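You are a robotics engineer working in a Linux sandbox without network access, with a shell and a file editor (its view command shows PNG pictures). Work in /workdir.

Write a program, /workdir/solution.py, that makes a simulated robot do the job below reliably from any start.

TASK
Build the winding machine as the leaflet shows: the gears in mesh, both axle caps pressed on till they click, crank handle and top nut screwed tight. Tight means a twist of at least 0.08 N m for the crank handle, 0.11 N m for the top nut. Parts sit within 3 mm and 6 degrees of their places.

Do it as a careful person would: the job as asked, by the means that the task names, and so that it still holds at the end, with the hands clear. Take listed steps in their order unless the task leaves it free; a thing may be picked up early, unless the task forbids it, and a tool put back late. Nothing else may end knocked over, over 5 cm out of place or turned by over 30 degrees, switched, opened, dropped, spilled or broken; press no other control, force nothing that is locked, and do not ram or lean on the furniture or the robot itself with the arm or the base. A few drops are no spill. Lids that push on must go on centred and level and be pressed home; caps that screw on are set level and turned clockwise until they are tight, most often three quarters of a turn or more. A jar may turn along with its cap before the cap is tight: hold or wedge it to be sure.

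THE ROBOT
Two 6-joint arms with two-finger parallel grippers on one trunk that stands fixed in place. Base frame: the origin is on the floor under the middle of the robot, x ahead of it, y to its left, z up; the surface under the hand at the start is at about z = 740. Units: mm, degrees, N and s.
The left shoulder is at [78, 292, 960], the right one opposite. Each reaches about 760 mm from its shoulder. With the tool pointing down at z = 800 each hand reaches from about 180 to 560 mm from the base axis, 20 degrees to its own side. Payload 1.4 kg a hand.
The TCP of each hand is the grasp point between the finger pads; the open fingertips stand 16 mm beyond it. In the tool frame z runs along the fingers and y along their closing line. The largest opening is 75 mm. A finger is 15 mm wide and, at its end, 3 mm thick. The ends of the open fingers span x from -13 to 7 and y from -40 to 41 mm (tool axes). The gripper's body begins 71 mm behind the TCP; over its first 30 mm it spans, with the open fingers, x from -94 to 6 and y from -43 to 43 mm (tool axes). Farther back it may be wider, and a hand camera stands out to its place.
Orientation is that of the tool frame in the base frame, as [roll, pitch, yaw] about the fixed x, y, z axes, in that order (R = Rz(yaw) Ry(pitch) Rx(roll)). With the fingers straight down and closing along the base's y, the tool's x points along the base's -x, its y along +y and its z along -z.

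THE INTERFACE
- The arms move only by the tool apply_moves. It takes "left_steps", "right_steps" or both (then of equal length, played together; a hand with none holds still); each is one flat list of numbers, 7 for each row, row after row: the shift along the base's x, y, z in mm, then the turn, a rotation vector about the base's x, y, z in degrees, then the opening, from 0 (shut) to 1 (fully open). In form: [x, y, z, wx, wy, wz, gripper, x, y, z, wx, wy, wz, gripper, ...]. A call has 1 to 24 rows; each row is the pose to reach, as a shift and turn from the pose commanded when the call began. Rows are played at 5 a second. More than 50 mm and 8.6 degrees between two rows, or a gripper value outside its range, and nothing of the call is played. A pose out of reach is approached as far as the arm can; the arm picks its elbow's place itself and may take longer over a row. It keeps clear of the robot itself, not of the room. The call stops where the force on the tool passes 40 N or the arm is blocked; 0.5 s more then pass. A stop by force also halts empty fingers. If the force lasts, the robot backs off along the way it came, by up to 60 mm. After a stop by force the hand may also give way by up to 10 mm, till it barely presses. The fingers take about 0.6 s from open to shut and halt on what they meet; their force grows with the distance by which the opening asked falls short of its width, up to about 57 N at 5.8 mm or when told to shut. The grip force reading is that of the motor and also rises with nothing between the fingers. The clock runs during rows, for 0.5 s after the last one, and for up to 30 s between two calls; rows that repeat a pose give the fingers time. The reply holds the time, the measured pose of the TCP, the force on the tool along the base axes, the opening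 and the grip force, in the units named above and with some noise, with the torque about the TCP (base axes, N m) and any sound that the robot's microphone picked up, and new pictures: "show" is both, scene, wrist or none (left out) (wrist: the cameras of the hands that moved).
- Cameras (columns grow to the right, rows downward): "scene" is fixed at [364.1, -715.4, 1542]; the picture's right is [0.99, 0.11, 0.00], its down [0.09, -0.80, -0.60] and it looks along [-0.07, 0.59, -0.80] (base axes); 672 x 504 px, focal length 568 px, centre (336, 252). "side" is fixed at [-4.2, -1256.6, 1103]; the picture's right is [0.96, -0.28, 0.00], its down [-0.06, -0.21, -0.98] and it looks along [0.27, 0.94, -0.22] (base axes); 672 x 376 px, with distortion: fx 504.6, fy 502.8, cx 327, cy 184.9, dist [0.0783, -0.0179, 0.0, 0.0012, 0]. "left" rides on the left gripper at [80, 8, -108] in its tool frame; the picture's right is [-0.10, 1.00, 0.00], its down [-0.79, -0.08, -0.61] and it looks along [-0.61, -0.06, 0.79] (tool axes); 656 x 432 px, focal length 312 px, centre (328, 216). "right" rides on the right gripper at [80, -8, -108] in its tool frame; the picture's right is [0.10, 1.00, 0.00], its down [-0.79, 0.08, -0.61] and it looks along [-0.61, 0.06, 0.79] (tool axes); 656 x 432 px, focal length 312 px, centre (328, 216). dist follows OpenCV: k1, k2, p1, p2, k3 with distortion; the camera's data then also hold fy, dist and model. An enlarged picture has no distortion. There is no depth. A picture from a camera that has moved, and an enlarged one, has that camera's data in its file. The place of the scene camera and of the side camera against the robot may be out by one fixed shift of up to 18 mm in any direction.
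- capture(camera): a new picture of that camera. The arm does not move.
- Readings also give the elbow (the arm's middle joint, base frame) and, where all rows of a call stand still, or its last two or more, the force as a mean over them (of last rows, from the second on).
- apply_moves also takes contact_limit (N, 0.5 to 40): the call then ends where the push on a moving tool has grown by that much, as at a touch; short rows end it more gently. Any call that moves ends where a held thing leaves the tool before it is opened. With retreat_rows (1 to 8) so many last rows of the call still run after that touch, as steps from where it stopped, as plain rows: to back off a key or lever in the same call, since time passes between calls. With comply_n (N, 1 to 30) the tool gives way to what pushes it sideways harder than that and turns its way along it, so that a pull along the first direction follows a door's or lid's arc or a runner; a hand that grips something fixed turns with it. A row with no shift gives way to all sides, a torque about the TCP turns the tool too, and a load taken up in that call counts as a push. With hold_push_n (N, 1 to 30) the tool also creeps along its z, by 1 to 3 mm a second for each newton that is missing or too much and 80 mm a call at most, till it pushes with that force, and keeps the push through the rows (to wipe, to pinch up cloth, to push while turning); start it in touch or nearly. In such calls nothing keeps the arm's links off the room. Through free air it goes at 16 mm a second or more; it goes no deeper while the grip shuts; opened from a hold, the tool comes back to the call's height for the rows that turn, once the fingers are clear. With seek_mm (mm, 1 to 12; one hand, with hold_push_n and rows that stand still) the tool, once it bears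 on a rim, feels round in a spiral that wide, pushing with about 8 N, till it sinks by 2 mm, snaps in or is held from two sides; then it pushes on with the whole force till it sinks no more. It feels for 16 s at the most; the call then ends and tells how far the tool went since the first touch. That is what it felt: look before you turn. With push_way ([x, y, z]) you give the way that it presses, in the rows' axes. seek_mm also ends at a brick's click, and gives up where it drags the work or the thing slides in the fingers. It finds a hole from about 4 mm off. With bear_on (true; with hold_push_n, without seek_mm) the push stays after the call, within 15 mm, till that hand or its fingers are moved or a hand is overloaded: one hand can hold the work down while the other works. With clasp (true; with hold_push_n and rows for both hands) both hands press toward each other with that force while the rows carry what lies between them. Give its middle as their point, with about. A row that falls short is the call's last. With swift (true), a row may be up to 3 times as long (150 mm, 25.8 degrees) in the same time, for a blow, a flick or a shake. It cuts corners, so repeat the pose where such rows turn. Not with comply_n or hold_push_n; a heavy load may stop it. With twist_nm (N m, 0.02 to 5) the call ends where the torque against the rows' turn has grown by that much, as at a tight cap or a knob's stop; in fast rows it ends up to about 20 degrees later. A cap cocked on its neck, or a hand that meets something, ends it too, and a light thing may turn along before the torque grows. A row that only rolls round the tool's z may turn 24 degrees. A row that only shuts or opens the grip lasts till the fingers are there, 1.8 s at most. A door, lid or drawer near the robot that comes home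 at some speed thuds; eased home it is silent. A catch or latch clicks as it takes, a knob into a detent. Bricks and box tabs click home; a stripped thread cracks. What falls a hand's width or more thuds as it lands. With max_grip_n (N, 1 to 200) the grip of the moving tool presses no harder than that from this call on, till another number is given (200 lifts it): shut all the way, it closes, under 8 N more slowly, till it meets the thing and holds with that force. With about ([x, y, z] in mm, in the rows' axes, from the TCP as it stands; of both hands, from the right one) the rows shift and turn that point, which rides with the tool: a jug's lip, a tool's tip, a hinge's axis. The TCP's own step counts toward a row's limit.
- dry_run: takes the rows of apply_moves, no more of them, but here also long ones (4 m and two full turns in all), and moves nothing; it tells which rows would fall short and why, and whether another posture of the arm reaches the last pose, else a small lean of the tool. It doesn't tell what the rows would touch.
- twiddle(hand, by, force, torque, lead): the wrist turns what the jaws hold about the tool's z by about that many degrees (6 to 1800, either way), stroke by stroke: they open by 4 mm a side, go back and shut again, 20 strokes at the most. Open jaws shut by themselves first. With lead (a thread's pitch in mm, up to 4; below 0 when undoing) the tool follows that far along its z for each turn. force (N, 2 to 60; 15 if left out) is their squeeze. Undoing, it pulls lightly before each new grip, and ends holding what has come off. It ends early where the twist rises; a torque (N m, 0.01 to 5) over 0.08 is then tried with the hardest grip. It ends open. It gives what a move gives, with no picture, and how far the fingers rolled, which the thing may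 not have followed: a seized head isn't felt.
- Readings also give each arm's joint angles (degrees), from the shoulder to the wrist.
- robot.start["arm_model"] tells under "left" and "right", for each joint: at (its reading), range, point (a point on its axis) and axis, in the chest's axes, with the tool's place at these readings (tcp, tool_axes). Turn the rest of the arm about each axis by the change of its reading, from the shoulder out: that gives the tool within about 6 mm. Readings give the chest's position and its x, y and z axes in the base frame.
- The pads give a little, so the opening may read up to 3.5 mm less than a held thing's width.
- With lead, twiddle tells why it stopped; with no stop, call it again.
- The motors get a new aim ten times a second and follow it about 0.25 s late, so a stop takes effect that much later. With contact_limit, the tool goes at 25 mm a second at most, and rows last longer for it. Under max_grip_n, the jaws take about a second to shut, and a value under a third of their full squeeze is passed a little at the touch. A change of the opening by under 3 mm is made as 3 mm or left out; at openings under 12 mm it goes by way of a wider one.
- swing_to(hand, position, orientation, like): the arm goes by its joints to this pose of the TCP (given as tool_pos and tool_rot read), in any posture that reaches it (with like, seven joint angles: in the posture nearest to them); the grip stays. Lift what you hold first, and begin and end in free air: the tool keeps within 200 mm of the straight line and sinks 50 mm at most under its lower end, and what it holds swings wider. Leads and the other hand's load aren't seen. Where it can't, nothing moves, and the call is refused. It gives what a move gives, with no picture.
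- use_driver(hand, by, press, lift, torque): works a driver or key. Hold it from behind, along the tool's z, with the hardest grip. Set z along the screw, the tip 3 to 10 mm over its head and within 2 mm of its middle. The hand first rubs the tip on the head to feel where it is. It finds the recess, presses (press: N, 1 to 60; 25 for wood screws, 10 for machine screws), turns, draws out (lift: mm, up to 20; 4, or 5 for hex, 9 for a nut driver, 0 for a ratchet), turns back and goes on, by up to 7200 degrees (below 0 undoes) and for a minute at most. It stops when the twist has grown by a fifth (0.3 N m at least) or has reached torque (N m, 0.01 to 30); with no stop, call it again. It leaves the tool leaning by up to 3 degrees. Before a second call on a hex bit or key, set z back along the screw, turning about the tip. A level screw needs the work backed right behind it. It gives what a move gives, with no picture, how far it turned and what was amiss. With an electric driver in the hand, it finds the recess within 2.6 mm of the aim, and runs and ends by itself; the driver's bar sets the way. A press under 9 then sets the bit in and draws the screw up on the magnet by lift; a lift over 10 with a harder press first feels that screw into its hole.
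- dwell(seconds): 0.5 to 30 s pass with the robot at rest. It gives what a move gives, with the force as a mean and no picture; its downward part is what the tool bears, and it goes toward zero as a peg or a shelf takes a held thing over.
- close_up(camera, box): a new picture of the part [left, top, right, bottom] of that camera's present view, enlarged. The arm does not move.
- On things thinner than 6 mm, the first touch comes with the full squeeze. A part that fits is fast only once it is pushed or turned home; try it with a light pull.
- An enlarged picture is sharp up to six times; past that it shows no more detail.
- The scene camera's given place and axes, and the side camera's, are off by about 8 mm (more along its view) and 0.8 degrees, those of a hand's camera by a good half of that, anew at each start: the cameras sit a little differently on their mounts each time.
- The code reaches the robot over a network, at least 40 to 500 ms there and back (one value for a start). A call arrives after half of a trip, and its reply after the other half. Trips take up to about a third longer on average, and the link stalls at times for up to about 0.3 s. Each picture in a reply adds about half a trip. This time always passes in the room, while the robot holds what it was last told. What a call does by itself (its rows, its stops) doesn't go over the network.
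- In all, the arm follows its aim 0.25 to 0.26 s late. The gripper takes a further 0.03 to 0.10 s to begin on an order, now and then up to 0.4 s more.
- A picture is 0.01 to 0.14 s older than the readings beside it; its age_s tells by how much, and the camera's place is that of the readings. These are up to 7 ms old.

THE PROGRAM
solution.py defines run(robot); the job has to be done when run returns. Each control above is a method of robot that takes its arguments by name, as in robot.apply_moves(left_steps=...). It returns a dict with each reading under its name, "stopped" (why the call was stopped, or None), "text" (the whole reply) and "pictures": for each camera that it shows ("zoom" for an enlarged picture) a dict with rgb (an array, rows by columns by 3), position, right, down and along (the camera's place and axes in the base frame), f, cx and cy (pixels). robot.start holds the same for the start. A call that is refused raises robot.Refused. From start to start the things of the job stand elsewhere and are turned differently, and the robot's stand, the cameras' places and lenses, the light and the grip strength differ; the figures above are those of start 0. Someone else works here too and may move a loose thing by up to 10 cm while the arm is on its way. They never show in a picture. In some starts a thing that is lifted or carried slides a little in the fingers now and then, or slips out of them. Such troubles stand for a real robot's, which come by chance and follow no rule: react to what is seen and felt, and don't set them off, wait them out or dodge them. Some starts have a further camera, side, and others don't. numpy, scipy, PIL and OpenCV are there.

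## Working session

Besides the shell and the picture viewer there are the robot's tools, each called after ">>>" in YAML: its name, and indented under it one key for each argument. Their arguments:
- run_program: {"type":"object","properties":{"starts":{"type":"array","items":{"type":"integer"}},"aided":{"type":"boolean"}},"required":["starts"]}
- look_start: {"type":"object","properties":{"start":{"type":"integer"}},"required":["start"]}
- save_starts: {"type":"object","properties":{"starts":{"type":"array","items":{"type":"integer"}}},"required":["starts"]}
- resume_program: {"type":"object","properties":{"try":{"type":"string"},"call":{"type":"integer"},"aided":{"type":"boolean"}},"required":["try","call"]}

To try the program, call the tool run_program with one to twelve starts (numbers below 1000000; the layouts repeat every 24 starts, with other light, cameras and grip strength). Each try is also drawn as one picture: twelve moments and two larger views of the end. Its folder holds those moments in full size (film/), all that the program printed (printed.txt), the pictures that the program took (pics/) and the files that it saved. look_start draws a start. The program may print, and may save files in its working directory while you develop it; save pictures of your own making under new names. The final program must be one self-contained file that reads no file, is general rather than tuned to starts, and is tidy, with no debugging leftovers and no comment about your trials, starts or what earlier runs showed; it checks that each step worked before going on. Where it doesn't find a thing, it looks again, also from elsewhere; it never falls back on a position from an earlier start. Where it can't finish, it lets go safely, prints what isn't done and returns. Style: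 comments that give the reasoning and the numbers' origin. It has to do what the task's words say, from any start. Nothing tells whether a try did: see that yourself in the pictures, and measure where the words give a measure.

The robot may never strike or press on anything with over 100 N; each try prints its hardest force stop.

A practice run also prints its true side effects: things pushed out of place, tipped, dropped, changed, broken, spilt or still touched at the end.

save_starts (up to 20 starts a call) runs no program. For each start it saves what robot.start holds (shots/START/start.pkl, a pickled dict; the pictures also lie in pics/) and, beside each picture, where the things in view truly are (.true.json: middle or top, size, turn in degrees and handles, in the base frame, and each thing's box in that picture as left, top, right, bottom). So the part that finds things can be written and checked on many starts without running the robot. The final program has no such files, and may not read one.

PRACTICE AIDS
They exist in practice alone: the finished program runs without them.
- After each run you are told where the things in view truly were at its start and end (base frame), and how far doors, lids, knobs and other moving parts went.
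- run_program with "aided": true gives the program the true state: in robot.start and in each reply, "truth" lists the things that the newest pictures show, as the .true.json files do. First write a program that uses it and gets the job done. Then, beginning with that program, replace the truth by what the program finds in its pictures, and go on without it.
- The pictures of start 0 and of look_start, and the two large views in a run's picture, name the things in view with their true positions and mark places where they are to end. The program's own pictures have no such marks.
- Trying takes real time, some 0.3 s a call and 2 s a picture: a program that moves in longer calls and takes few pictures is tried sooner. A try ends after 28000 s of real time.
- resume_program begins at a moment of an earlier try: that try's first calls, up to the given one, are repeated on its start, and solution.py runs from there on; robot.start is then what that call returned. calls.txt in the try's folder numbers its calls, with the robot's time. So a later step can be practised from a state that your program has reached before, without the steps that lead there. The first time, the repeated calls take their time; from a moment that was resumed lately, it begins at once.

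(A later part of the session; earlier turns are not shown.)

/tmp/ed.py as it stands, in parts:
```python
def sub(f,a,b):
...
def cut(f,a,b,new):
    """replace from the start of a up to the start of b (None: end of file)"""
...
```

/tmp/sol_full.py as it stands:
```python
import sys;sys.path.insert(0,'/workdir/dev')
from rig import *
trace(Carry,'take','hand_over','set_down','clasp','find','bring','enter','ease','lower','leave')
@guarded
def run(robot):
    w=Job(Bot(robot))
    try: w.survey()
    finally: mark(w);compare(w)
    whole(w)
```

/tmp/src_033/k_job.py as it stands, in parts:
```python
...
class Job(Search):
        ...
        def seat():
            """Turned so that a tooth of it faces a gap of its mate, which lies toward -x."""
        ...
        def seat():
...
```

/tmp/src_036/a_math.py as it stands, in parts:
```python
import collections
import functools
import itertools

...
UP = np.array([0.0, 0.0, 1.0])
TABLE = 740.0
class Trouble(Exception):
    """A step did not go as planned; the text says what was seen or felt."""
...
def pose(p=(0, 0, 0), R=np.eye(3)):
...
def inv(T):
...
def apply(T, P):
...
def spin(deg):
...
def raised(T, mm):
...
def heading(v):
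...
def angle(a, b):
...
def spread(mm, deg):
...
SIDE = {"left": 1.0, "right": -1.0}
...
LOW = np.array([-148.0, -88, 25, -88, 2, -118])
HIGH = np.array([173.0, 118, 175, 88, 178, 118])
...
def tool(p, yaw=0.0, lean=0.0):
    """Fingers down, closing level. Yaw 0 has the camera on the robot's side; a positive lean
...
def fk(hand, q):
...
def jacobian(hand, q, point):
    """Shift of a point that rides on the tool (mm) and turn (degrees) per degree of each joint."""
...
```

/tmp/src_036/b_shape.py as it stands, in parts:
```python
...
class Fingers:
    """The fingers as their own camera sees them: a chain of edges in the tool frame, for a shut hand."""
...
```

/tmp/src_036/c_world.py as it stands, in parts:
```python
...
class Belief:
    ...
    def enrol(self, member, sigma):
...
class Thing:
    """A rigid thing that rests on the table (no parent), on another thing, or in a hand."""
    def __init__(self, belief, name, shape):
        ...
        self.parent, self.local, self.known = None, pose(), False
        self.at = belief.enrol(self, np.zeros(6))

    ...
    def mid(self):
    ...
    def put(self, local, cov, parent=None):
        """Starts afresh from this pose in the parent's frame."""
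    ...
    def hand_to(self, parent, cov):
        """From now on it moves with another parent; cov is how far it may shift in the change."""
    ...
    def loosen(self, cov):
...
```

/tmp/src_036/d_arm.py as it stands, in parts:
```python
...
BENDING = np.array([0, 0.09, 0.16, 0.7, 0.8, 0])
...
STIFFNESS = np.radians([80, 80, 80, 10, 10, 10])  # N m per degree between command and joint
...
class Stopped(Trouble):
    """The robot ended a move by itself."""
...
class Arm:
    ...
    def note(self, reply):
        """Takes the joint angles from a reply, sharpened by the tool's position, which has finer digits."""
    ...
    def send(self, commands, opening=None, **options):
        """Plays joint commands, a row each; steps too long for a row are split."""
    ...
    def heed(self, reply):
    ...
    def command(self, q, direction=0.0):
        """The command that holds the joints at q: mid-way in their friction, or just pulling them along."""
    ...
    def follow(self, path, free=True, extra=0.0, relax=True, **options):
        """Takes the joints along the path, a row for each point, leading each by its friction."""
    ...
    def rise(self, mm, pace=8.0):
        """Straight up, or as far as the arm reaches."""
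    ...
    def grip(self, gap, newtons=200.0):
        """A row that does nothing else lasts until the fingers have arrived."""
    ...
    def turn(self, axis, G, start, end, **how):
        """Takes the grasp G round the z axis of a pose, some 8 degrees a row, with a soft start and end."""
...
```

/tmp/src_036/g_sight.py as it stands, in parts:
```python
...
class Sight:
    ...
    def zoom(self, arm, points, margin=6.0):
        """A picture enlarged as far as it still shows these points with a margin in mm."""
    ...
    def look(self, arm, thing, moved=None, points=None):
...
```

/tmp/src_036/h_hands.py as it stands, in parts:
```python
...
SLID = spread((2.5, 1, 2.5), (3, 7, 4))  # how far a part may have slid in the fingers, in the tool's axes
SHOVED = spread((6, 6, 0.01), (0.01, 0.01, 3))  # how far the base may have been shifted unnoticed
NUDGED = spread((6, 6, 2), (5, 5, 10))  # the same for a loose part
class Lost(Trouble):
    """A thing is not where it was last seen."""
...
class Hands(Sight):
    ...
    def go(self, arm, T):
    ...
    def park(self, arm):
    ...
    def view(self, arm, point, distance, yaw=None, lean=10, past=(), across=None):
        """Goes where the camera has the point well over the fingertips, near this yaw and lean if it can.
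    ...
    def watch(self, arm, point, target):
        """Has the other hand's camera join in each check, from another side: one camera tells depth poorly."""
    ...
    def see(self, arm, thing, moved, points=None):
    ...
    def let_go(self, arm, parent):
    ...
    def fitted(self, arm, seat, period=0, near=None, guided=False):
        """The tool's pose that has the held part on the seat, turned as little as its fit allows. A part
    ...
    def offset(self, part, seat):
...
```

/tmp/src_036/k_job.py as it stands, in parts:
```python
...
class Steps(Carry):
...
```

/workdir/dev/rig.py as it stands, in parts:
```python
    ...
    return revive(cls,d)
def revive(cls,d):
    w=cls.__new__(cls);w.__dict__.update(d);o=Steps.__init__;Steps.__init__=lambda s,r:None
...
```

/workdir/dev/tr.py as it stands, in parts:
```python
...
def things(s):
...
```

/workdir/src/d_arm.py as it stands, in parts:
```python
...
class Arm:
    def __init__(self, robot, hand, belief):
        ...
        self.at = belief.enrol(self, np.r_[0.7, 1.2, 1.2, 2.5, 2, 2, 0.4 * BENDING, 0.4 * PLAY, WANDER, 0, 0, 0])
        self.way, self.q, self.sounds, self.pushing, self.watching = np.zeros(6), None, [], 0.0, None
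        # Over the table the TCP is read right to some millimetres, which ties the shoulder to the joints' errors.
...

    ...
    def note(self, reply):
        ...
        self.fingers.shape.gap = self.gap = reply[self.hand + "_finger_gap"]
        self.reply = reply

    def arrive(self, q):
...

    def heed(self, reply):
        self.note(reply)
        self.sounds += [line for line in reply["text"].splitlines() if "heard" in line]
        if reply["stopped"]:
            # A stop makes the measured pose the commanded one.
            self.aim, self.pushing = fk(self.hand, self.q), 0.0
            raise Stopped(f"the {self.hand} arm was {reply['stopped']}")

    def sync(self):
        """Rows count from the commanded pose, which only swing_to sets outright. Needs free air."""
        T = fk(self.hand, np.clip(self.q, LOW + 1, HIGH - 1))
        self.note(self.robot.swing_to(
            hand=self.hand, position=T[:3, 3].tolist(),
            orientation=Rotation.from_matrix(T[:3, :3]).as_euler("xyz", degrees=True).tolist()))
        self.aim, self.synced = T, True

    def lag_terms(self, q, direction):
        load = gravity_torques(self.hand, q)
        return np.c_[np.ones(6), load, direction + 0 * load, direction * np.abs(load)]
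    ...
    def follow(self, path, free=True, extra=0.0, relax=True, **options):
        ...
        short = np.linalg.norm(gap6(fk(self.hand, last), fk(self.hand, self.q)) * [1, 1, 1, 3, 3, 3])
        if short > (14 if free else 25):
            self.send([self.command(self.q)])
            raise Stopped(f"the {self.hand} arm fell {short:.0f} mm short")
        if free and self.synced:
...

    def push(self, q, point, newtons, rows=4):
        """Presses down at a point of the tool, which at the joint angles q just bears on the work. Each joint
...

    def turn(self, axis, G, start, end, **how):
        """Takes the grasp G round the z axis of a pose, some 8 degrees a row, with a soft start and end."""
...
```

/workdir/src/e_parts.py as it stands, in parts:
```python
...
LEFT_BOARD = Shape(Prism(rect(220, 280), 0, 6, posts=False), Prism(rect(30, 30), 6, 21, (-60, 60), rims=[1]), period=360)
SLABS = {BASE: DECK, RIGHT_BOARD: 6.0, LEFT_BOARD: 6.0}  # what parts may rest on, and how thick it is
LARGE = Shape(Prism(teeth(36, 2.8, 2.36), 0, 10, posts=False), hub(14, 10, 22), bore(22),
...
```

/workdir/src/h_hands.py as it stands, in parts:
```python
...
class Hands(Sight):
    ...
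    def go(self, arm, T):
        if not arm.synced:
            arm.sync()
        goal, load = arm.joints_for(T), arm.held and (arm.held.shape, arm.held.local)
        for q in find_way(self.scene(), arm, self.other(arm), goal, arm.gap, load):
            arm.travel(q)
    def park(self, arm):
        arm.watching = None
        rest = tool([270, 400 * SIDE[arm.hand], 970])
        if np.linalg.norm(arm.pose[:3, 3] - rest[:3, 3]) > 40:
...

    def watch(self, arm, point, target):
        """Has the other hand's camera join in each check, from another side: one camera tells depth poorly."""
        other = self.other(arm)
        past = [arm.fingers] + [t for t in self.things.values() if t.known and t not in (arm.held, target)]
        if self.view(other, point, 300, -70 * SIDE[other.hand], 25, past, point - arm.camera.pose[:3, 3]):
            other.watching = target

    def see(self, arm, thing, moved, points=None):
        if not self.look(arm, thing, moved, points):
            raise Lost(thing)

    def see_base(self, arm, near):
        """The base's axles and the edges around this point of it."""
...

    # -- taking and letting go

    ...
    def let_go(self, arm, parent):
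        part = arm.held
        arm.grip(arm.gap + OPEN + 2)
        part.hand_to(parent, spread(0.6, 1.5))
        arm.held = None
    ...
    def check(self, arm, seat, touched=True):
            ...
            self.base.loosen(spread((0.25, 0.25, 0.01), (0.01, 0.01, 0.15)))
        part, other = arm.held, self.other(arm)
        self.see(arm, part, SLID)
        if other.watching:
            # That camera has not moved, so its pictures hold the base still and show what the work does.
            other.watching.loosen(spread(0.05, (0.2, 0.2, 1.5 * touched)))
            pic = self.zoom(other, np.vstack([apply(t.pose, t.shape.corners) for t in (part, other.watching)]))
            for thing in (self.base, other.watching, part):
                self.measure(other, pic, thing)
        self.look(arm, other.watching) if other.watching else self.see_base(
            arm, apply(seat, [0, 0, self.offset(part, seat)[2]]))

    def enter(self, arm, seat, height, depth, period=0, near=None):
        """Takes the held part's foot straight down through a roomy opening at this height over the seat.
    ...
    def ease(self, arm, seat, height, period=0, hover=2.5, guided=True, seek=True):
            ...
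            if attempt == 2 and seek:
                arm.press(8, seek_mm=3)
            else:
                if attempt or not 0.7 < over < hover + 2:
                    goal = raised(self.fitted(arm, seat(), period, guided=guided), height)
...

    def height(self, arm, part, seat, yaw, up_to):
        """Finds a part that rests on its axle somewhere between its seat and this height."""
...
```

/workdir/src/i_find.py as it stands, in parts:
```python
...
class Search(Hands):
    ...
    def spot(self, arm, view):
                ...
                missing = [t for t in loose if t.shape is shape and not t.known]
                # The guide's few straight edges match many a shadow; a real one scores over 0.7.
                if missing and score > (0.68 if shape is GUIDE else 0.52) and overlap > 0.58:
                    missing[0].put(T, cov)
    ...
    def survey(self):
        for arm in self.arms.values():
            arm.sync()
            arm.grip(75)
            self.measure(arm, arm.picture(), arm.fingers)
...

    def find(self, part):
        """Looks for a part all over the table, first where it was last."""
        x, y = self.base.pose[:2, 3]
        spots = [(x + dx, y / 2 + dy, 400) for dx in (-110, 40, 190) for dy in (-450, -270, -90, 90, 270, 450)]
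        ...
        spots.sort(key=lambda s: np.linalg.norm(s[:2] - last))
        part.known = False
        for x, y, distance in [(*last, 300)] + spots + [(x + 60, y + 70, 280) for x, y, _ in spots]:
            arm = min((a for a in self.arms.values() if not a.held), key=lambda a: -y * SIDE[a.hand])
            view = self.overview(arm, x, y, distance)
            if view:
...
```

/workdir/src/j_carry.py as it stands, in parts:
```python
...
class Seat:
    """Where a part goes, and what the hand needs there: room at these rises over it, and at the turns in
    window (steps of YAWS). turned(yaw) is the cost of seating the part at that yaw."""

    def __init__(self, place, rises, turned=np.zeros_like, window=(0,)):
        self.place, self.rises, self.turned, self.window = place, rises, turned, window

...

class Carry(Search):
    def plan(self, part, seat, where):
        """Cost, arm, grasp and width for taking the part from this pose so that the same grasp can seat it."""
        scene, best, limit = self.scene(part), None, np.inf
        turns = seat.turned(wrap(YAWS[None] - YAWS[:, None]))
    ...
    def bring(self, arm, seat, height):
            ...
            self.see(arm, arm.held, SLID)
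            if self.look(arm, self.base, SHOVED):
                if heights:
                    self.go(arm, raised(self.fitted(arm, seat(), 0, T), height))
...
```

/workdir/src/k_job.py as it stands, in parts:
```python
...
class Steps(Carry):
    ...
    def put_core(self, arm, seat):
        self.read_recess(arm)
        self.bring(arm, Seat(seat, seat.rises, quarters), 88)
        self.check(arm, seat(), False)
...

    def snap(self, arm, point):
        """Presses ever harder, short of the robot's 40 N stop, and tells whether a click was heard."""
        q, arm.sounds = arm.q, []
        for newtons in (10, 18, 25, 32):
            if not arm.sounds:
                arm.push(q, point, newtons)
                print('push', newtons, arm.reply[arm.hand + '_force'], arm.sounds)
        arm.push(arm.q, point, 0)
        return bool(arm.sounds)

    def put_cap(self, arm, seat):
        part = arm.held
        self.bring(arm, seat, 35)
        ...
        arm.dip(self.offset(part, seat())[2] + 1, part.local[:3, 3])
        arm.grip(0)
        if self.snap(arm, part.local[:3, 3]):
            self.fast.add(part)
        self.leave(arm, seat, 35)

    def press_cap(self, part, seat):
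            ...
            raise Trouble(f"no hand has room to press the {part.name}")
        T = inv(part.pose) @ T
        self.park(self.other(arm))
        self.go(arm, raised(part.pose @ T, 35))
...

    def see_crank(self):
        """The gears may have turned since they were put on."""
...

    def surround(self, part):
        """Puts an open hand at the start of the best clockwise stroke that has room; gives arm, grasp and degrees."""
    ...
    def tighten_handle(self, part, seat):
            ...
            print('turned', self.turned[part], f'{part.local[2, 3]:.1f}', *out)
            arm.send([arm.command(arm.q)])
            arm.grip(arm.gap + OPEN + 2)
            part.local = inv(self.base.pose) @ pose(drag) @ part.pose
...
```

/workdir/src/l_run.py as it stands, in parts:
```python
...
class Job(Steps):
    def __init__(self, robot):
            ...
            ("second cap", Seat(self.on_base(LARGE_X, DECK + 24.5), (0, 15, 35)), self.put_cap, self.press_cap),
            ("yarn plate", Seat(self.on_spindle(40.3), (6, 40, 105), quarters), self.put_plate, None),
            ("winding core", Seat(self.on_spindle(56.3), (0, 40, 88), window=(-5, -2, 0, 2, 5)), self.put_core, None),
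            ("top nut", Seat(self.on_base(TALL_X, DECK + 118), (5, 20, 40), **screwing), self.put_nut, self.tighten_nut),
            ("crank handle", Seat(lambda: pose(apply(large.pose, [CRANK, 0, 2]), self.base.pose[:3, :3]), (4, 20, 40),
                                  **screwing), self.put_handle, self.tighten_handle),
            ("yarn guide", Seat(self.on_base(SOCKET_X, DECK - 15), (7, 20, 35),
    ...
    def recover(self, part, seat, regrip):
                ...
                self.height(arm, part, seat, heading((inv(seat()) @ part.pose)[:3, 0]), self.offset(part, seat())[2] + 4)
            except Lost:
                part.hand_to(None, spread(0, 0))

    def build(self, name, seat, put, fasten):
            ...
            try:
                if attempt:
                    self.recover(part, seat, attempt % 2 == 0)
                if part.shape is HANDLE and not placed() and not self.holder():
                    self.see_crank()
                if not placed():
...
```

View /workdir/v/m.jpg

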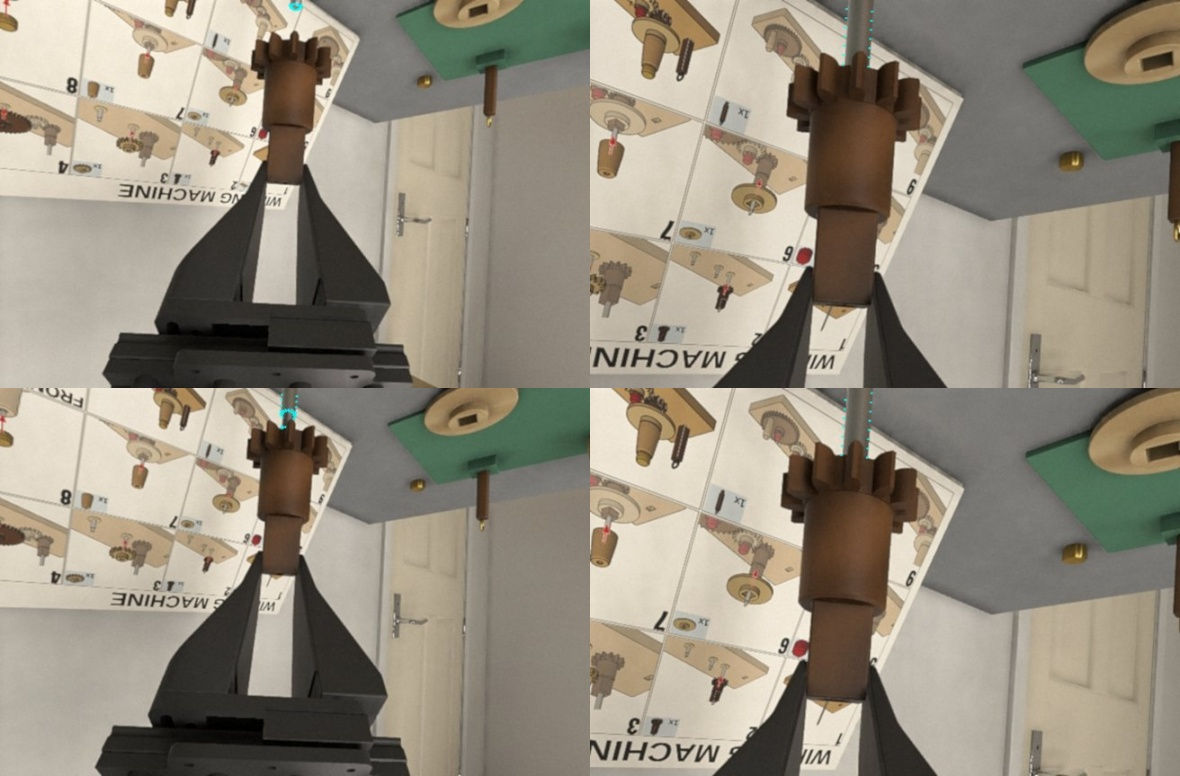

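```bash
cd /workdir; PYTHONPATH=/tmp python3 - <<'E'
from ed import *
cut('d_arm.py','    def heed(self, reply):','    def lag_terms','''    def heed(self, reply):
        self.note(reply)
        if reply["stopped"]:
            self.sync()
            raise Stopped(f"the {self.hand} arm was {reply['stopped'].split(';')[0]}")

    def sync(self, q=None):
        """Rows count from the commanded pose, which a stop or the robot's own pressing leaves some 15 mm in
        doubt. Only swing_to sets it outright; a swing to where the arm is doesn't move it."""
        self.aim = fk(self.hand, self.command(np.clip(self.q if q is None else q, LOW + 2, HIGH - 2)))
        self.synced, self.pushing = False, 0.0
        with contextlib.suppress(self.robot.Refused):
            self.note(self.robot.swing_to(
                hand=self.hand, position=self.aim[:3, 3].tolist(),
                orientation=Rotation.from_matrix(self.aim[:3, :3]).as_euler("xyz", degrees=True).tolist()))
            self.synced = True

''')
sub('a_math.py','import collections\n','import collections\nimport contextlib\n')
sub('d_arm.py','''        self.reply = reply
''','''        self.clicked |= any("heard" in line and ("snap" in line or "click" in line) for line in reply["text"].splitlines())
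        self.reply = reply
''')
sub('d_arm.py','self.way, self.q, self.sounds, self.pushing, self.watching = np.zeros(6), None, [], 0.0, None','self.way, self.q, self.clicked, self.pushing, self.watching = np.zeros(6), None, False, 0.0, None')
sub('d_arm.py','if short > (14 if free else 25):','if short > (14 if free and self.synced else 25):')
sub('d_arm.py','''            self.send([self.command(self.q)])
            raise Stopped''','''            self.sync()
            raise Stopped''')
cut('d_arm.py','    def push(self','    def turn(self','''    def yielding(self, q, point):
        """N m on each joint, and the degrees that it gives, per newton pressed down at a point of the tool."""
        torque = jacobian(self.hand, q, apply(fk(self.hand, q), point))[2] * -np.degrees(1) / 1000
        return torque, torque * (1 / STIFFNESS + BENDING)

    def push(self, q, point, newtons):
        """Presses down at a point of the tool, which at the joint angles q just bears on the work. Each joint
        is led by what that force would bend it, so that the point neither slides nor tips. Beyond 11 degrees
        of lead the robot takes the arm for blocked, so its own pressing has to add the rest."""
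        torque, lead = self.yielding(q, point)
        hold, led = self.command(q, np.clip(torque / 0.05, -1, 1)), min(newtons, 8.8 / np.abs(lead).max())
        if led > self.pushing:
            self.send([hold + lead * n for n in np.r_[np.linspace(self.pushing, led, 5)[1:], led]])
            self.pushing = led
        if newtons > led + 2:
            self.press(min(newtons + 4, 30))

    def press(self, newtons, **seek):
        """Has the robot's own control press straight down; sync has to follow."""
        rows = ([0.0] * 6 + [self.opening]) * (4 if seek else 10)
        self.note(self.robot.apply_moves(**{self.hand + "_steps": rows}, hold_push_n=newtons, push_way=[0, 0, -1], **seek))

''')
sub('h_hands.py','''                arm.press(8, seek_mm=3)
''','''                arm.press(8, seek_mm=3)
                arm.sync()
''')
sub('h_hands.py','''        if not arm.synced:
            arm.sync()
        goal''','''        if not arm.synced:
            arm.sync()
        arm.watching = None
        goal''')
sub('h_hands.py','''        arm.watching = None
        rest = tool''','''        rest = tool''')
cut('h_hands.py','    def see_base','    # -- taking','''    def base_around(self, near):
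        """The base's axles and the edges around this point of it."""
        corners = apply(self.base.pose, BASE.corners)
        close = (np.linalg.norm((corners - near)[:, :2], axis=1) < 80) & (corners[:, 2] < near[2] + 30)
        return corners[close & (corners[:, 2] > TABLE + 10)]

    def see_base(self, arm, near):
        self.see(arm, self.base, SHOVED, self.base_around(near))

''')
cut('h_hands.py','''        part, other = arm.held, self.other(arm)
        self.see(arm, part, SLID)''','    def enter','''        part, other, seen = arm.held, self.other(arm), False
        self.see(arm, part, SLID)
        around = self.base_around(apply(seat, [0, 0, self.offset(part, seat)[2]]))
        if other.watching:
            # That camera has not moved, so its pictures hold the base still and show what the work does.
            pic = self.zoom(other, np.vstack([apply(part.pose, part.shape.corners), around]))
            seen = self.measure(other, pic, self.base, SHOVED)
            if other.watching is not self.base:
                other.watching.loosen(spread(0.05, (0.2, 0.2, 0.3 + 1.5 * touched)))
                self.measure(other, pic, other.watching)
            self.measure(other, pic, part)
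        pic = self.zoom(arm, around, 8)
        if not (self.measure(arm, pic, self.base, None if seen else SHOVED) or seen):
            raise Lost(self.base)
        if other.watching not in (None, self.base):
            self.measure(arm, pic, other.watching)

''')
cut('h_hands.py','''        part = arm.held
        where = inv(seat()) @ part.pose''','    def height','''        part, other = arm.held, self.other(arm)
        where = inv(seat()) @ part.pose
        self.let_go(arm, self.base)
        arm.rise(rise)
        height = self.height(other if other.watching else arm, part, seat, heading(where[:3, 0]), where[2, 3])
        self.park(other)
        return height

''')
sub('j_carry.py','''    window (steps of YAWS). turned(yaw) is the cost of seating the part at that yaw."""

    def __init__(self, place, rises, turned=np.zeros_like, window=(0,)):
        self.place, self.rises, self.turned, self.window = place, rises, turned, window''','''    window (steps of YAWS). turned(yaw) is the cost of seating the part at that yaw. A seat on a gear turns
    with that carrier."""

    def __init__(self, place, rises, turned=np.zeros_like, window=(0,), carrier=None):
        self.place, self.rises, self.turned, self.window, self.carrier = place, rises, turned, window, carrier''')
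cut('j_carry.py','''            if self.look(arm, self.base, SHOVED):
                if heights''',None,'''            # A camera that leans far sees little of the base, and mistakes distance for a sideways shift.
            if seat.carrier or self.wary or angle(T[:3, 2], -UP) > 28:
                self.watch(arm, apply(seat(), [0, 0, height - 20]), seat.carrier or self.base)
            eye = self.other(arm) if self.other(arm).watching else arm
            if self.look(eye, self.base, SHOVED):
                if heights:
                    self.go(arm, raised(self.fitted(arm, seat(), 0, T), height))
                return T
            self.find_slab(self.other(arm), self.base, *self.base.pose[:2, 3])
            self.park(self.other(arm))
        raise Trouble(f"the {arm.held.name} can't be brought to its place in this grasp")
''')
sub('j_carry.py','''class Carry(Search):
''','''class Carry(Search):
    wary = False  # set once a step has gone wrong

''')
cut('h_hands.py','    def watch(self','    def see(self','''    def watch(self, arm, point, target):
        """Has the other hand's camera join in each check, from another side: one camera tells depth poorly."""
        other = self.other(arm)
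        past = [t for t in self.things.values() if t.known and t not in (arm.held, target, self.base)]
        hand = Thing(None, "hand", Fingers())
        hand.local, hand.shape.gap = pose(point + 20 * UP - arm.held.pose[:3, 3]) @ arm.pose, arm.gap
        if self.view(other, point, 300, -70 * SIDE[other.hand], 25, past + [hand], point - arm.camera.pose[:3, 3]):
            other.watching = target

''')
sub('c_world.py','self.at = belief.enrol(self, np.zeros(6))','self.at = belief and belief.enrol(self, np.zeros(6))')
sub('k_job.py','Seat(seat, seat.rises, quarters), 88)','Seat(seat, seat.rises, quarters, carrier=seat.carrier), 88)')
cut('k_job.py','    def snap(','    def put_cap','''    def snap(self, arm, point):
        """Presses ever harder, short of the robot's 40 N stop, and tells whether a click was heard."""
        q = arm.q
        with contextlib.suppress(Stopped):
            for newtons in (10, 18, 24, 31):
                if not arm.clicked:
                    arm.push(q, point, newtons)
                    print('push', newtons, arm.reply[arm.hand + '_force'], arm.clicked)
        arm.sync(q)
        return arm.clicked

''')
sub('k_job.py','''        part = arm.held
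        self.bring(arm, seat, 35)
        self.hover''','''        part, arm.clicked = arm.held, False
        self.bring(arm, seat, 35)
        self.hover''')
sub('k_job.py','''        arm.grip(0)
        if self.snap(arm, part.local[:3, 3]):
''','''        arm.grip(0)
        # A leaning hand would need its weak wrist for the push.
        if arm.clicked or angle(arm.pose[:3, 2], -UP) < 28 and self.snap(arm, part.local[:3, 3]):
''')
sub('k_job.py','''        T = inv(part.pose) @ T
''','''        T, arm.clicked = inv(part.pose) @ T, False
''')
cut('k_job.py','    def see_crank','    def surround','''    def see_gear(self, gear):
        """The gears may have turned since they were put on."""
        past = [self.things[name] for name in ("yarn plate", "winding core")] * (gear.shape is LARGE)
        for arm in sorted(self.arms.values(), key=lambda a: -gear.mid[1] * SIDE[a.hand]):
            self.park(self.other(arm))
            if self.view(arm, gear.mid, 260, -30 * SIDE[arm.hand], 0, past):
                self.see(arm, self.base, SHOVED)
                gear.loosen(spread(0, (0, 0, gear.shape.period / 3)))
                pic = self.zoom(arm, apply(gear.pose, gear.shape.corners))
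                if self.measure(arm, pic, gear) and (gear.shape is not LARGE or self.find_insert(arm, pic, gear)):
                    return
        raise Trouble(f"the turn of the {gear.name} is not to be seen")

    def put_handle(self, arm, seat):
        self.bring(arm, seat, 40)
        self.start_thread(arm, seat, 8)

''')
sub('l_run.py','(6, 40, 105), quarters)','(6, 40, 105), quarters, carrier=spindle)')
sub('l_run.py','window=(-5, -2, 0, 2, 5))','window=(-5, -2, 0, 2, 5), carrier=spindle)')
sub('l_run.py','''                                  **screwing), self.put_handle''','''                                  carrier=large, **screwing), self.put_handle''')
sub('l_run.py','''                if attempt:
                    self.recover(part, seat, attempt % 2 == 0)
                if part.shape is HANDLE and not placed() and not self.holder():
                    self.see_crank()''','''                self.wary = attempt > 0
                if attempt:
                    self.recover(part, seat, attempt % 2 == 0)
                if seat.carrier and not placed() and not self.holder():
                    self.see_gear(seat.carrier)''')
sub('l_run.py','''            arm.send([arm.command(arm.q)])
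''','''            arm.sync()
''')
sub('i_find.py','''        for arm in self.arms.values():
            board = self''','''        self.things["yarn guide"].put(self.things["left board"].pose @ HOLDER, spread((1.5, 1.5, 1), (1, 1, 3)))
        self.confirm(self.things["yarn guide"])
        for arm in self.arms.values():
            board = self''')
sub('i_find.py','''    def find(self, part):
        """Looks for a part all over the table, first where it was last."""
''','''    def nearer(self, y):
        return min((a for a in self.arms.values() if not a.held), key=lambda a: -y * SIDE[a.hand])

    def confirm(self, part):
        """Forgets where a loose part is, unless a close look shows it there."""
        arm, score = self.nearer(part.mid[1]), 0
        self.park(self.other(arm))
        if self.view(arm, part.mid, 280, -25 * SIDE[arm.hand], 0, [t for t in self.things.values() if t.known and t is not part]):
            part.loosen(NUDGED / 4)
            pic = self.zoom(arm, apply(part.pose, part.shape.corners), 12)
            score = self.match(arm, pic, part).score
        part.known = score > 0.55 and self.measure(arm, pic, part)
        return part.known

    def find(self, part):
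        """Looks for a part all over the table, first where it was last."""
        if part.known and self.confirm(part):
            return
''')
sub('i_find.py','''        part.known = False
        for x, y, distance''','''        for x, y, distance''')
sub('i_find.py','''            arm = min((a for a in self.arms.values() if not a.held), key=lambda a: -y * SIDE[a.hand])
''','''            arm = self.nearer(y)
''')
sub('i_find.py','score > (0.68 if shape is GUIDE else 0.52) and overlap > 0.58','score > (0.62 if shape is GUIDE else 0.52) and overlap > 0.58 + 0.07 * (shape is GUIDE)')
sub('i_find.py',"a real one scores over 0.7.","more is asked of it.")
sub('e_parts.py','SLABS = {','HOLDER = pose([-60, 60, 7]) @ spin(90)  # where the yarn guide stands on the left board\nSLABS = {')
sub('l_run.py','''            except Lost:
                part.hand_to(None, spread(0, 0))''','''            except Lost:
                part.hand_to(None, spread(0, 0))
                part.known = False''')
E
sed -i 's/^def revive(cls,d):/def revive(cls,d):\n    for a in d["arms"].values(): a.__dict__.setdefault("clicked",False)/' dev/rig.py
cp /tmp/sol_full.py solution.py; python3 -c "
import sys;sys.path.insert(0,'dev')
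import rig, pickle
print(type(pickle.load(open('shots/0/start.pkl','rb')).get('text')))"; grep -n "sounds" src/*.py
```

```text
<class 'str'>
```

>>> run_program:
  starts: [0,1,2,3,4,6]
  aided: true

```text
start 0: the program ran to its end; ended at 1048 s after 580 calls; force stops 0; side effects: gear winder core is still touched; picture: runs/040_start0/film.png
truly, at the start (base frame, mm): machine base middle [383.0, -14.0, 816.0], turned 141.0 degrees; large gear middle [473.0, -303.0, 757.0], turned -100.0 degrees; idler gear middle [271.0, -224.0, 756.0], turned -34.0 degrees; spindle gear middle [280.0, -297.0, 780.0], turned 169.0 degrees; yarn plate middle [513.0, 318.0, 754.0], turned -14.0 degrees; winding core middle [282.0, 250.0, 776.0], turned -97.0 degrees; yarn guide middle [432.0, 359.0, 801.0], turned 4.0 degrees; axle cap middle [273.0, -424.0, 750.0], turned 75.0 degrees; axle cap middle [503.0, -392.0, 753.0], turned -118.0 degrees; crank handle middle [378.0, -450.0, 753.0], turned -178.0 degrees; top nut middle [497.0, 206.0, 754.0], turned -161.0 degrees; machine parts board middle [377.0, 295.0, 751.0], turned -86.0 degrees; gear board middle [403.0, -327.0, 749.0], turned -100.0 degrees; machine leaflet middle [687.0, -78.0, 873.0], turned -89.0 degrees
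truly, at the end (base frame, mm): machine base middle [383.0, -14.0, 816.0], turned 141.0 degrees; large gear middle [324.0, 32.0, 775.0], turned 78.0 degrees; idler gear middle [386.0, -17.0, 775.0], turned 93.0 degrees; spindle gear middle [419.0, -43.0, 798.0], turned 130.0 degrees; yarn plate middle [419.0, -43.0, 812.0], turned -50.0 degrees; winding core middle [299.0, -93.0, 1039.0], turned -128.0 degrees; yarn guide middle [432.0, 359.0, 801.0], turned 4.0 degrees; axle cap middle [386.0, -17.0, 794.0], turned -113.0 degrees; axle cap middle [325.0, 33.0, 794.0], turned -17.0 degrees; crank handle middle [378.0, -450.0, 753.0], turned -178.0 degrees; top nut middle [497.0, 206.0, 754.0], turned -161.0 degrees; machine parts board middle [377.0, 295.0, 751.0], turned -86.0 degrees; gear board middle [403.0, -327.0, 749.0], turned -100.0 degrees; machine leaflet middle [687.0, -78.0, 873.0], turned -89.0 degrees
truly, parts that move: light switch rocker turns from -7 (shut) to 7 (open) degrees: 7 at the start, 7 to 7 on the way, 7 at the end
EXC Trouble('the winding core could not be fitted') ['run:89', 'run:9', 'whole:70', 'build:92']

start 1: the program ran to its end; ended at 1513 s after 849 calls; force stops 0; side effects: gear winder plate is still touched; picture: runs/040_start1/film.png
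truly, at the start (base frame, mm): machine base middle [460.0, 65.0, 816.0], turned 131.0 degrees; large gear middle [622.0, -218.0, 757.0], turned 85.0 degrees; idler gear middle [471.0, -144.0, 757.0], turned -126.0 degrees; spindle gear middle [407.0, -346.0, 778.0], turned -17.0 degrees; yarn plate middle [541.0, 299.0, 754.0], turned 169.0 degrees; winding core middle [429.0, 456.0, 776.0], turned 70.0 degrees; yarn guide middle [559.0, 448.0, 801.0], turned -4.0 degrees; axle cap middle [364.0, -130.0, 747.0], turned -92.0 degrees; axle cap middle [498.0, -265.0, 753.0], turned -175.0 degrees; crank handle middle [359.0, -292.0, 750.0], turned -162.0 degrees; top nut middle [669.0, 468.0, 748.0], turned -41.0 degrees; gear board middle [525.0, -227.0, 749.0], turned -92.0 degrees; machine parts board middle [495.0, 393.0, 751.0], turned -94.0 degrees
truly, at the end (base frame, mm): machine base middle [460.0, 65.0, 816.0], turned 131.0 degrees; large gear middle [411.0, 122.0, 775.0], turned 128.0 degrees; idler gear middle [463.0, 62.0, 775.0], turned -120.0 degrees; spindle gear middle [490.0, 30.0, 798.0], turned 33.0 degrees; yarn plate middle [486.0, 34.0, 840.0], turned 122.0 degrees; winding core middle [429.0, 456.0, 776.0], turned 70.0 degrees; yarn guide middle [559.0, 448.0, 801.0], turned -4.0 degrees; axle cap middle [462.0, 62.0, 794.0], turned -101.0 degrees; axle cap middle [411.0, 122.0, 794.0], turned -171.0 degrees; crank handle middle [359.0, -292.0, 750.0], turned -162.0 degrees; top nut middle [669.0, 468.0, 748.0], turned -41.0 degrees; gear board middle [525.0, -227.0, 749.0], turned -92.0 degrees; machine leaflet middle [791.0, 76.0, 873.0], turned -88.0 degrees; machine parts board middle [495.0, 393.0, 751.0], turned -94.0 degrees
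EXC Trouble('the yarn plate could not be fitted') ['run:89', 'run:9', 'whole:70', 'build:92']

start 2: the program ran to its end; ended at 1203 s after 646 calls; force stops 0; side effects: gear winder core is still touched; picture: runs/040_start2/film.png
truly, at the start (base frame, mm): machine base middle [497.0, -49.0, 816.0], turned -70.0 degrees; large gear middle [616.0, -447.0, 757.0], turned 8.0 degrees; idler gear middle [345.0, -453.0, 756.0], turned -36.0 degrees; spindle gear middle [496.0, -259.0, 780.0], turned -12.0 degrees; yarn plate middle [517.0, 214.0, 754.0], turned 28.0 degrees; winding core middle [321.0, 201.0, 774.0], turned 137.0 degrees; yarn guide middle [510.0, 368.0, 801.0], turned 9.0 degrees; axle cap middle [377.0, -366.0, 753.0], turned 149.0 degrees; axle cap middle [361.0, -261.0, 753.0], turned 67.0 degrees; crank handle middle [602.0, -317.0, 755.0], turned 171.0 degrees; top nut middle [600.0, 365.0, 752.0], turned -90.0 degrees; gear board middle [478.0, -345.0, 749.0], turned -93.0 degrees; machine parts board middle [460.0, 300.0, 751.0], turned -81.0 degrees
truly, at the end (base frame, mm): machine base middle [497.0, -49.0, 816.0], turned -70.0 degrees; large gear middle [523.0, -119.0, 775.0], turned 173.0 degrees; idler gear middle [496.0, -45.0, 775.0], turned -21.0 degrees; spindle gear middle [482.0, -6.0, 798.0], turned 29.0 degrees; yarn plate middle [481.0, -6.0, 812.0], turned 29.0 degrees; winding core middle [340.0, -91.0, 1039.0], turned 172.0 degrees; yarn guide middle [510.0, 368.0, 801.0], turned 9.0 degrees; axle cap middle [522.0, -119.0, 794.0], turned 179.0 degrees; axle cap middle [496.0, -46.0, 794.0], turned 41.0 degrees; crank handle middle [602.0, -317.0, 755.0], turned 171.0 degrees; top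 nut middle [600.0, 365.0, 752.0], turned -90.0 degrees; machine parts board middle [460.0, 300.0, 751.0], turned -81.0 degrees; gear board middle [478.0, -345.0, 749.0], turned -93.0 degrees
EXC Trouble('the winding core could not be fitted') ['run:89', 'run:9', 'whole:70', 'build:92']

start 3: the program ran to its end; ended at 2422 s after 1200 calls; force stops 0; side effects: none; picture: runs/040_start3/film.png
truly, at the start (base frame, mm): machine base middle [396.0, -107.0, 816.0], turned -13.0 degrees; large gear middle [535.0, -384.0, 757.0], turned -24.0 degrees; idler gear middle [380.0, -279.0, 757.0], turned -85.0 degrees; spindle gear middle [282.0, -414.0, 778.0], turned 37.0 degrees; yarn plate middle [475.0, 156.0, 754.0], turned 141.0 degrees; winding core middle [564.0, 333.0, 774.0], turned 148.0 degrees; yarn guide middle [478.0, 292.0, 801.0], turned -2.0 degrees; axle cap middle [570.0, -500.0, 747.0], turned 172.0 degrees; axle cap middle [356.0, -395.0, 753.0], turned 28.0 degrees; crank handle middle [525.0, -536.0, 749.0], turned 115.0 degrees; top nut middle [565.0, 254.0, 752.0], turned 53.0 degrees; machine parts board middle [416.0, 234.0, 751.0], turned -92.0 degrees; gear board middle [433.0, -370.0, 749.0], turned -91.0 degrees; machine leaflet middle [690.0, -76.0, 873.0], turned -91.0 degrees
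truly, at the end (base frame, mm): machine base middle [394.0, -104.0, 816.0], turned -14.0 degrees; large gear middle [467.0, -123.0, 775.0], turned -104.0 degrees; idler gear middle [391.0, -103.0, 775.0], turned -8.0 degrees; spindle gear middle [349.0, -92.0, 798.0], turned 115.0 degrees; yarn plate middle [349.0, -92.0, 812.0], turned 27.0 degrees; winding core middle [349.0, -92.0, 850.0], turned -63.0 degrees; yarn guide middle [278.0, -74.0, 801.0], turned -15.0 degrees; axle cap middle [467.0, -123.0, 794.0], turned -112.0 degrees; axle cap middle [391.0, -103.0, 794.0], turned 81.0 degrees; crank handle middle [458.0, -160.0, 796.0], turned 89.0 degrees; top nut middle [350.0, -92.0, 890.0], turned 20.0 degrees; gear board middle [433.0, -370.0, 749.0], turned -91.0 degrees; machine parts board middle [416.0, 234.0, 751.0], turned -92.0 degrees; machine leaflet middle [690.0, -76.0, 873.0], turned -91.0 degrees
truly, parts that move: light switch rocker turns from -7 (shut) to 7 (open) degrees: 7 at the start, 7 to 7 on the way, 7 at the end

start 4: the program ran to its end; ended at 1240 s after 682 calls; force stops 0; side effects: gear winder plate is still touched; picture: runs/040_start4/film.png
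truly, at the start (base frame, mm): machine base middle [430.0, -60.0, 816.0], turned 10.0 degrees; large gear middle [518.0, -289.0, 757.0], turned 89.0 degrees; idler gear middle [306.0, -352.0, 754.0], turned 164.0 degrees; spindle gear middle [630.0, -257.0, 777.0], turned -86.0 degrees; yarn plate middle [321.0, 386.0, 754.0], turned 76.0 degrees; winding core middle [535.0, 286.0, 776.0], turned -112.0 degrees; yarn guide middle [502.0, 378.0, 801.0], turned 9.0 degrees; axle cap middle [605.0, -387.0, 753.0], turned 118.0 degrees; axle cap middle [366.0, -413.0, 753.0], turned -14.0 degrees; crank handle middle [363.0, -300.0, 755.0], turned -109.0 degrees; top nut middle [314.0, 225.0, 751.0], turned 22.0 degrees; machine parts board middle [453.0, 309.0, 751.0], turned -81.0 degrees; gear board middle [466.0, -335.0, 749.0], turned -90.0 degrees
truly, at the end (base frame, mm): machine base middle [430.0, -60.0, 816.0], turned 10.0 degrees; large gear middle [504.0, -46.0, 775.0], turned -113.0 degrees; idler gear middle [426.0, -61.0, 775.0], turned -128.0 degrees; spindle gear middle [385.0, -69.0, 798.0], turned -60.0 degrees; yarn plate middle [399.0, -265.0, 975.0], turned -71.0 degrees; winding core middle [535.0, 286.0, 776.0], turned -112.0 degrees; yarn guide middle [502.0, 378.0, 801.0], turned 9.0 degrees; axle cap middle [504.0, -46.0, 794.0], turned 161.0 degrees; axle cap middle [427.0, -61.0, 794.0], turned 7.0 degrees; crank handle middle [363.0, -300.0, 755.0], turned -109.0 degrees; top nut middle [314.0, 225.0, 751.0], turned 22.0 degrees; gear board middle [466.0, -335.0, 749.0], turned -90.0 degrees; machine parts board middle [453.0, 309.0, 751.0], turned -81.0 degrees
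EXC Trouble('the yarn plate could not be fitted') ['run:89', 'run:9', 'whole:70', 'build:92']

start 6: the program ran to its end; ended at 1360 s after 771 calls; force stops 0; side effects: none; picture: runs/040_start6/film.png
truly, at the start (base frame, mm): machine base middle [440.0, -132.0, 816.0], turned 62.0 degrees; large gear middle [523.0, -387.0, 757.0], turned -89.0 degrees; idler gear middle [312.0, -357.0, 756.0], turned 165.0 degrees; spindle gear middle [344.0, -459.0, 780.0], turned 138.0 degrees; yarn plate middle [564.0, 129.0, 754.0], turned -115.0 degrees; winding core middle [511.0, 301.0, 774.0], turned -177.0 degrees; yarn guide middle [526.0, 235.0, 801.0], turned 0.0 degrees; axle cap middle [566.0, -559.0, 747.0], turned -73.0 degrees; axle cap middle [426.0, -552.0, 747.0], turned 175.0 degrees; crank handle middle [429.0, -385.0, 755.0], turned 148.0 degrees; top nut middle [418.0, 194.0, 754.0], turned -54.0 degrees; gear board middle [459.0, -424.0, 749.0], turned -89.0 degrees; machine parts board middle [466.0, 175.0, 751.0], turned -90.0 degrees
truly, at the end (base frame, mm): machine base middle [440.0, -133.0, 816.0], turned 62.0 degrees; large gear middle [475.0, -67.0, 775.0], turned 158.0 degrees; idler gear middle [438.0, -136.0, 775.0], turned -145.0 degrees; spindle gear middle [418.0, -173.0, 798.0], turned -156.0 degrees; yarn plate middle [418.0, -173.0, 812.0], turned -156.0 degrees; winding core middle [275.0, -72.0, 758.0], turned 121.0 degrees; yarn guide middle [526.0, 235.0, 801.0], turned 0.0 degrees; axle cap middle [438.0, -136.0, 794.0], turned 65.0 degrees; axle cap middle [475.0, -67.0, 794.0], turned -123.0 degrees; crank handle middle [429.0, -385.0, 755.0], turned 148.0 degrees; top nut middle [418.0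, 194.0, 754.0], turned -54.0 degrees; gear board middle [459.0, -424.0, 749.0], turned -89.0 degrees; machine parts board middle [466.0, 175.0, 751.0], turned -90.0 degrees; machine leaflet middle [742.0, -122.0, 873.0], turned -91.0 degrees
truly, parts that move: light switch rocker turns from -7 (shut) to 7 (open) degrees: 7 at the start, 7 to 7 on the way, 7 at the end; door lever turns from 0 (shut) to 40 (open) degrees: -0 at the start, -0 to -0 on the way, -0 at the end
EXC Trouble('the winding core could not be fitted') ['run:89', 'run:9', 'whole:70', 'build:92']
```

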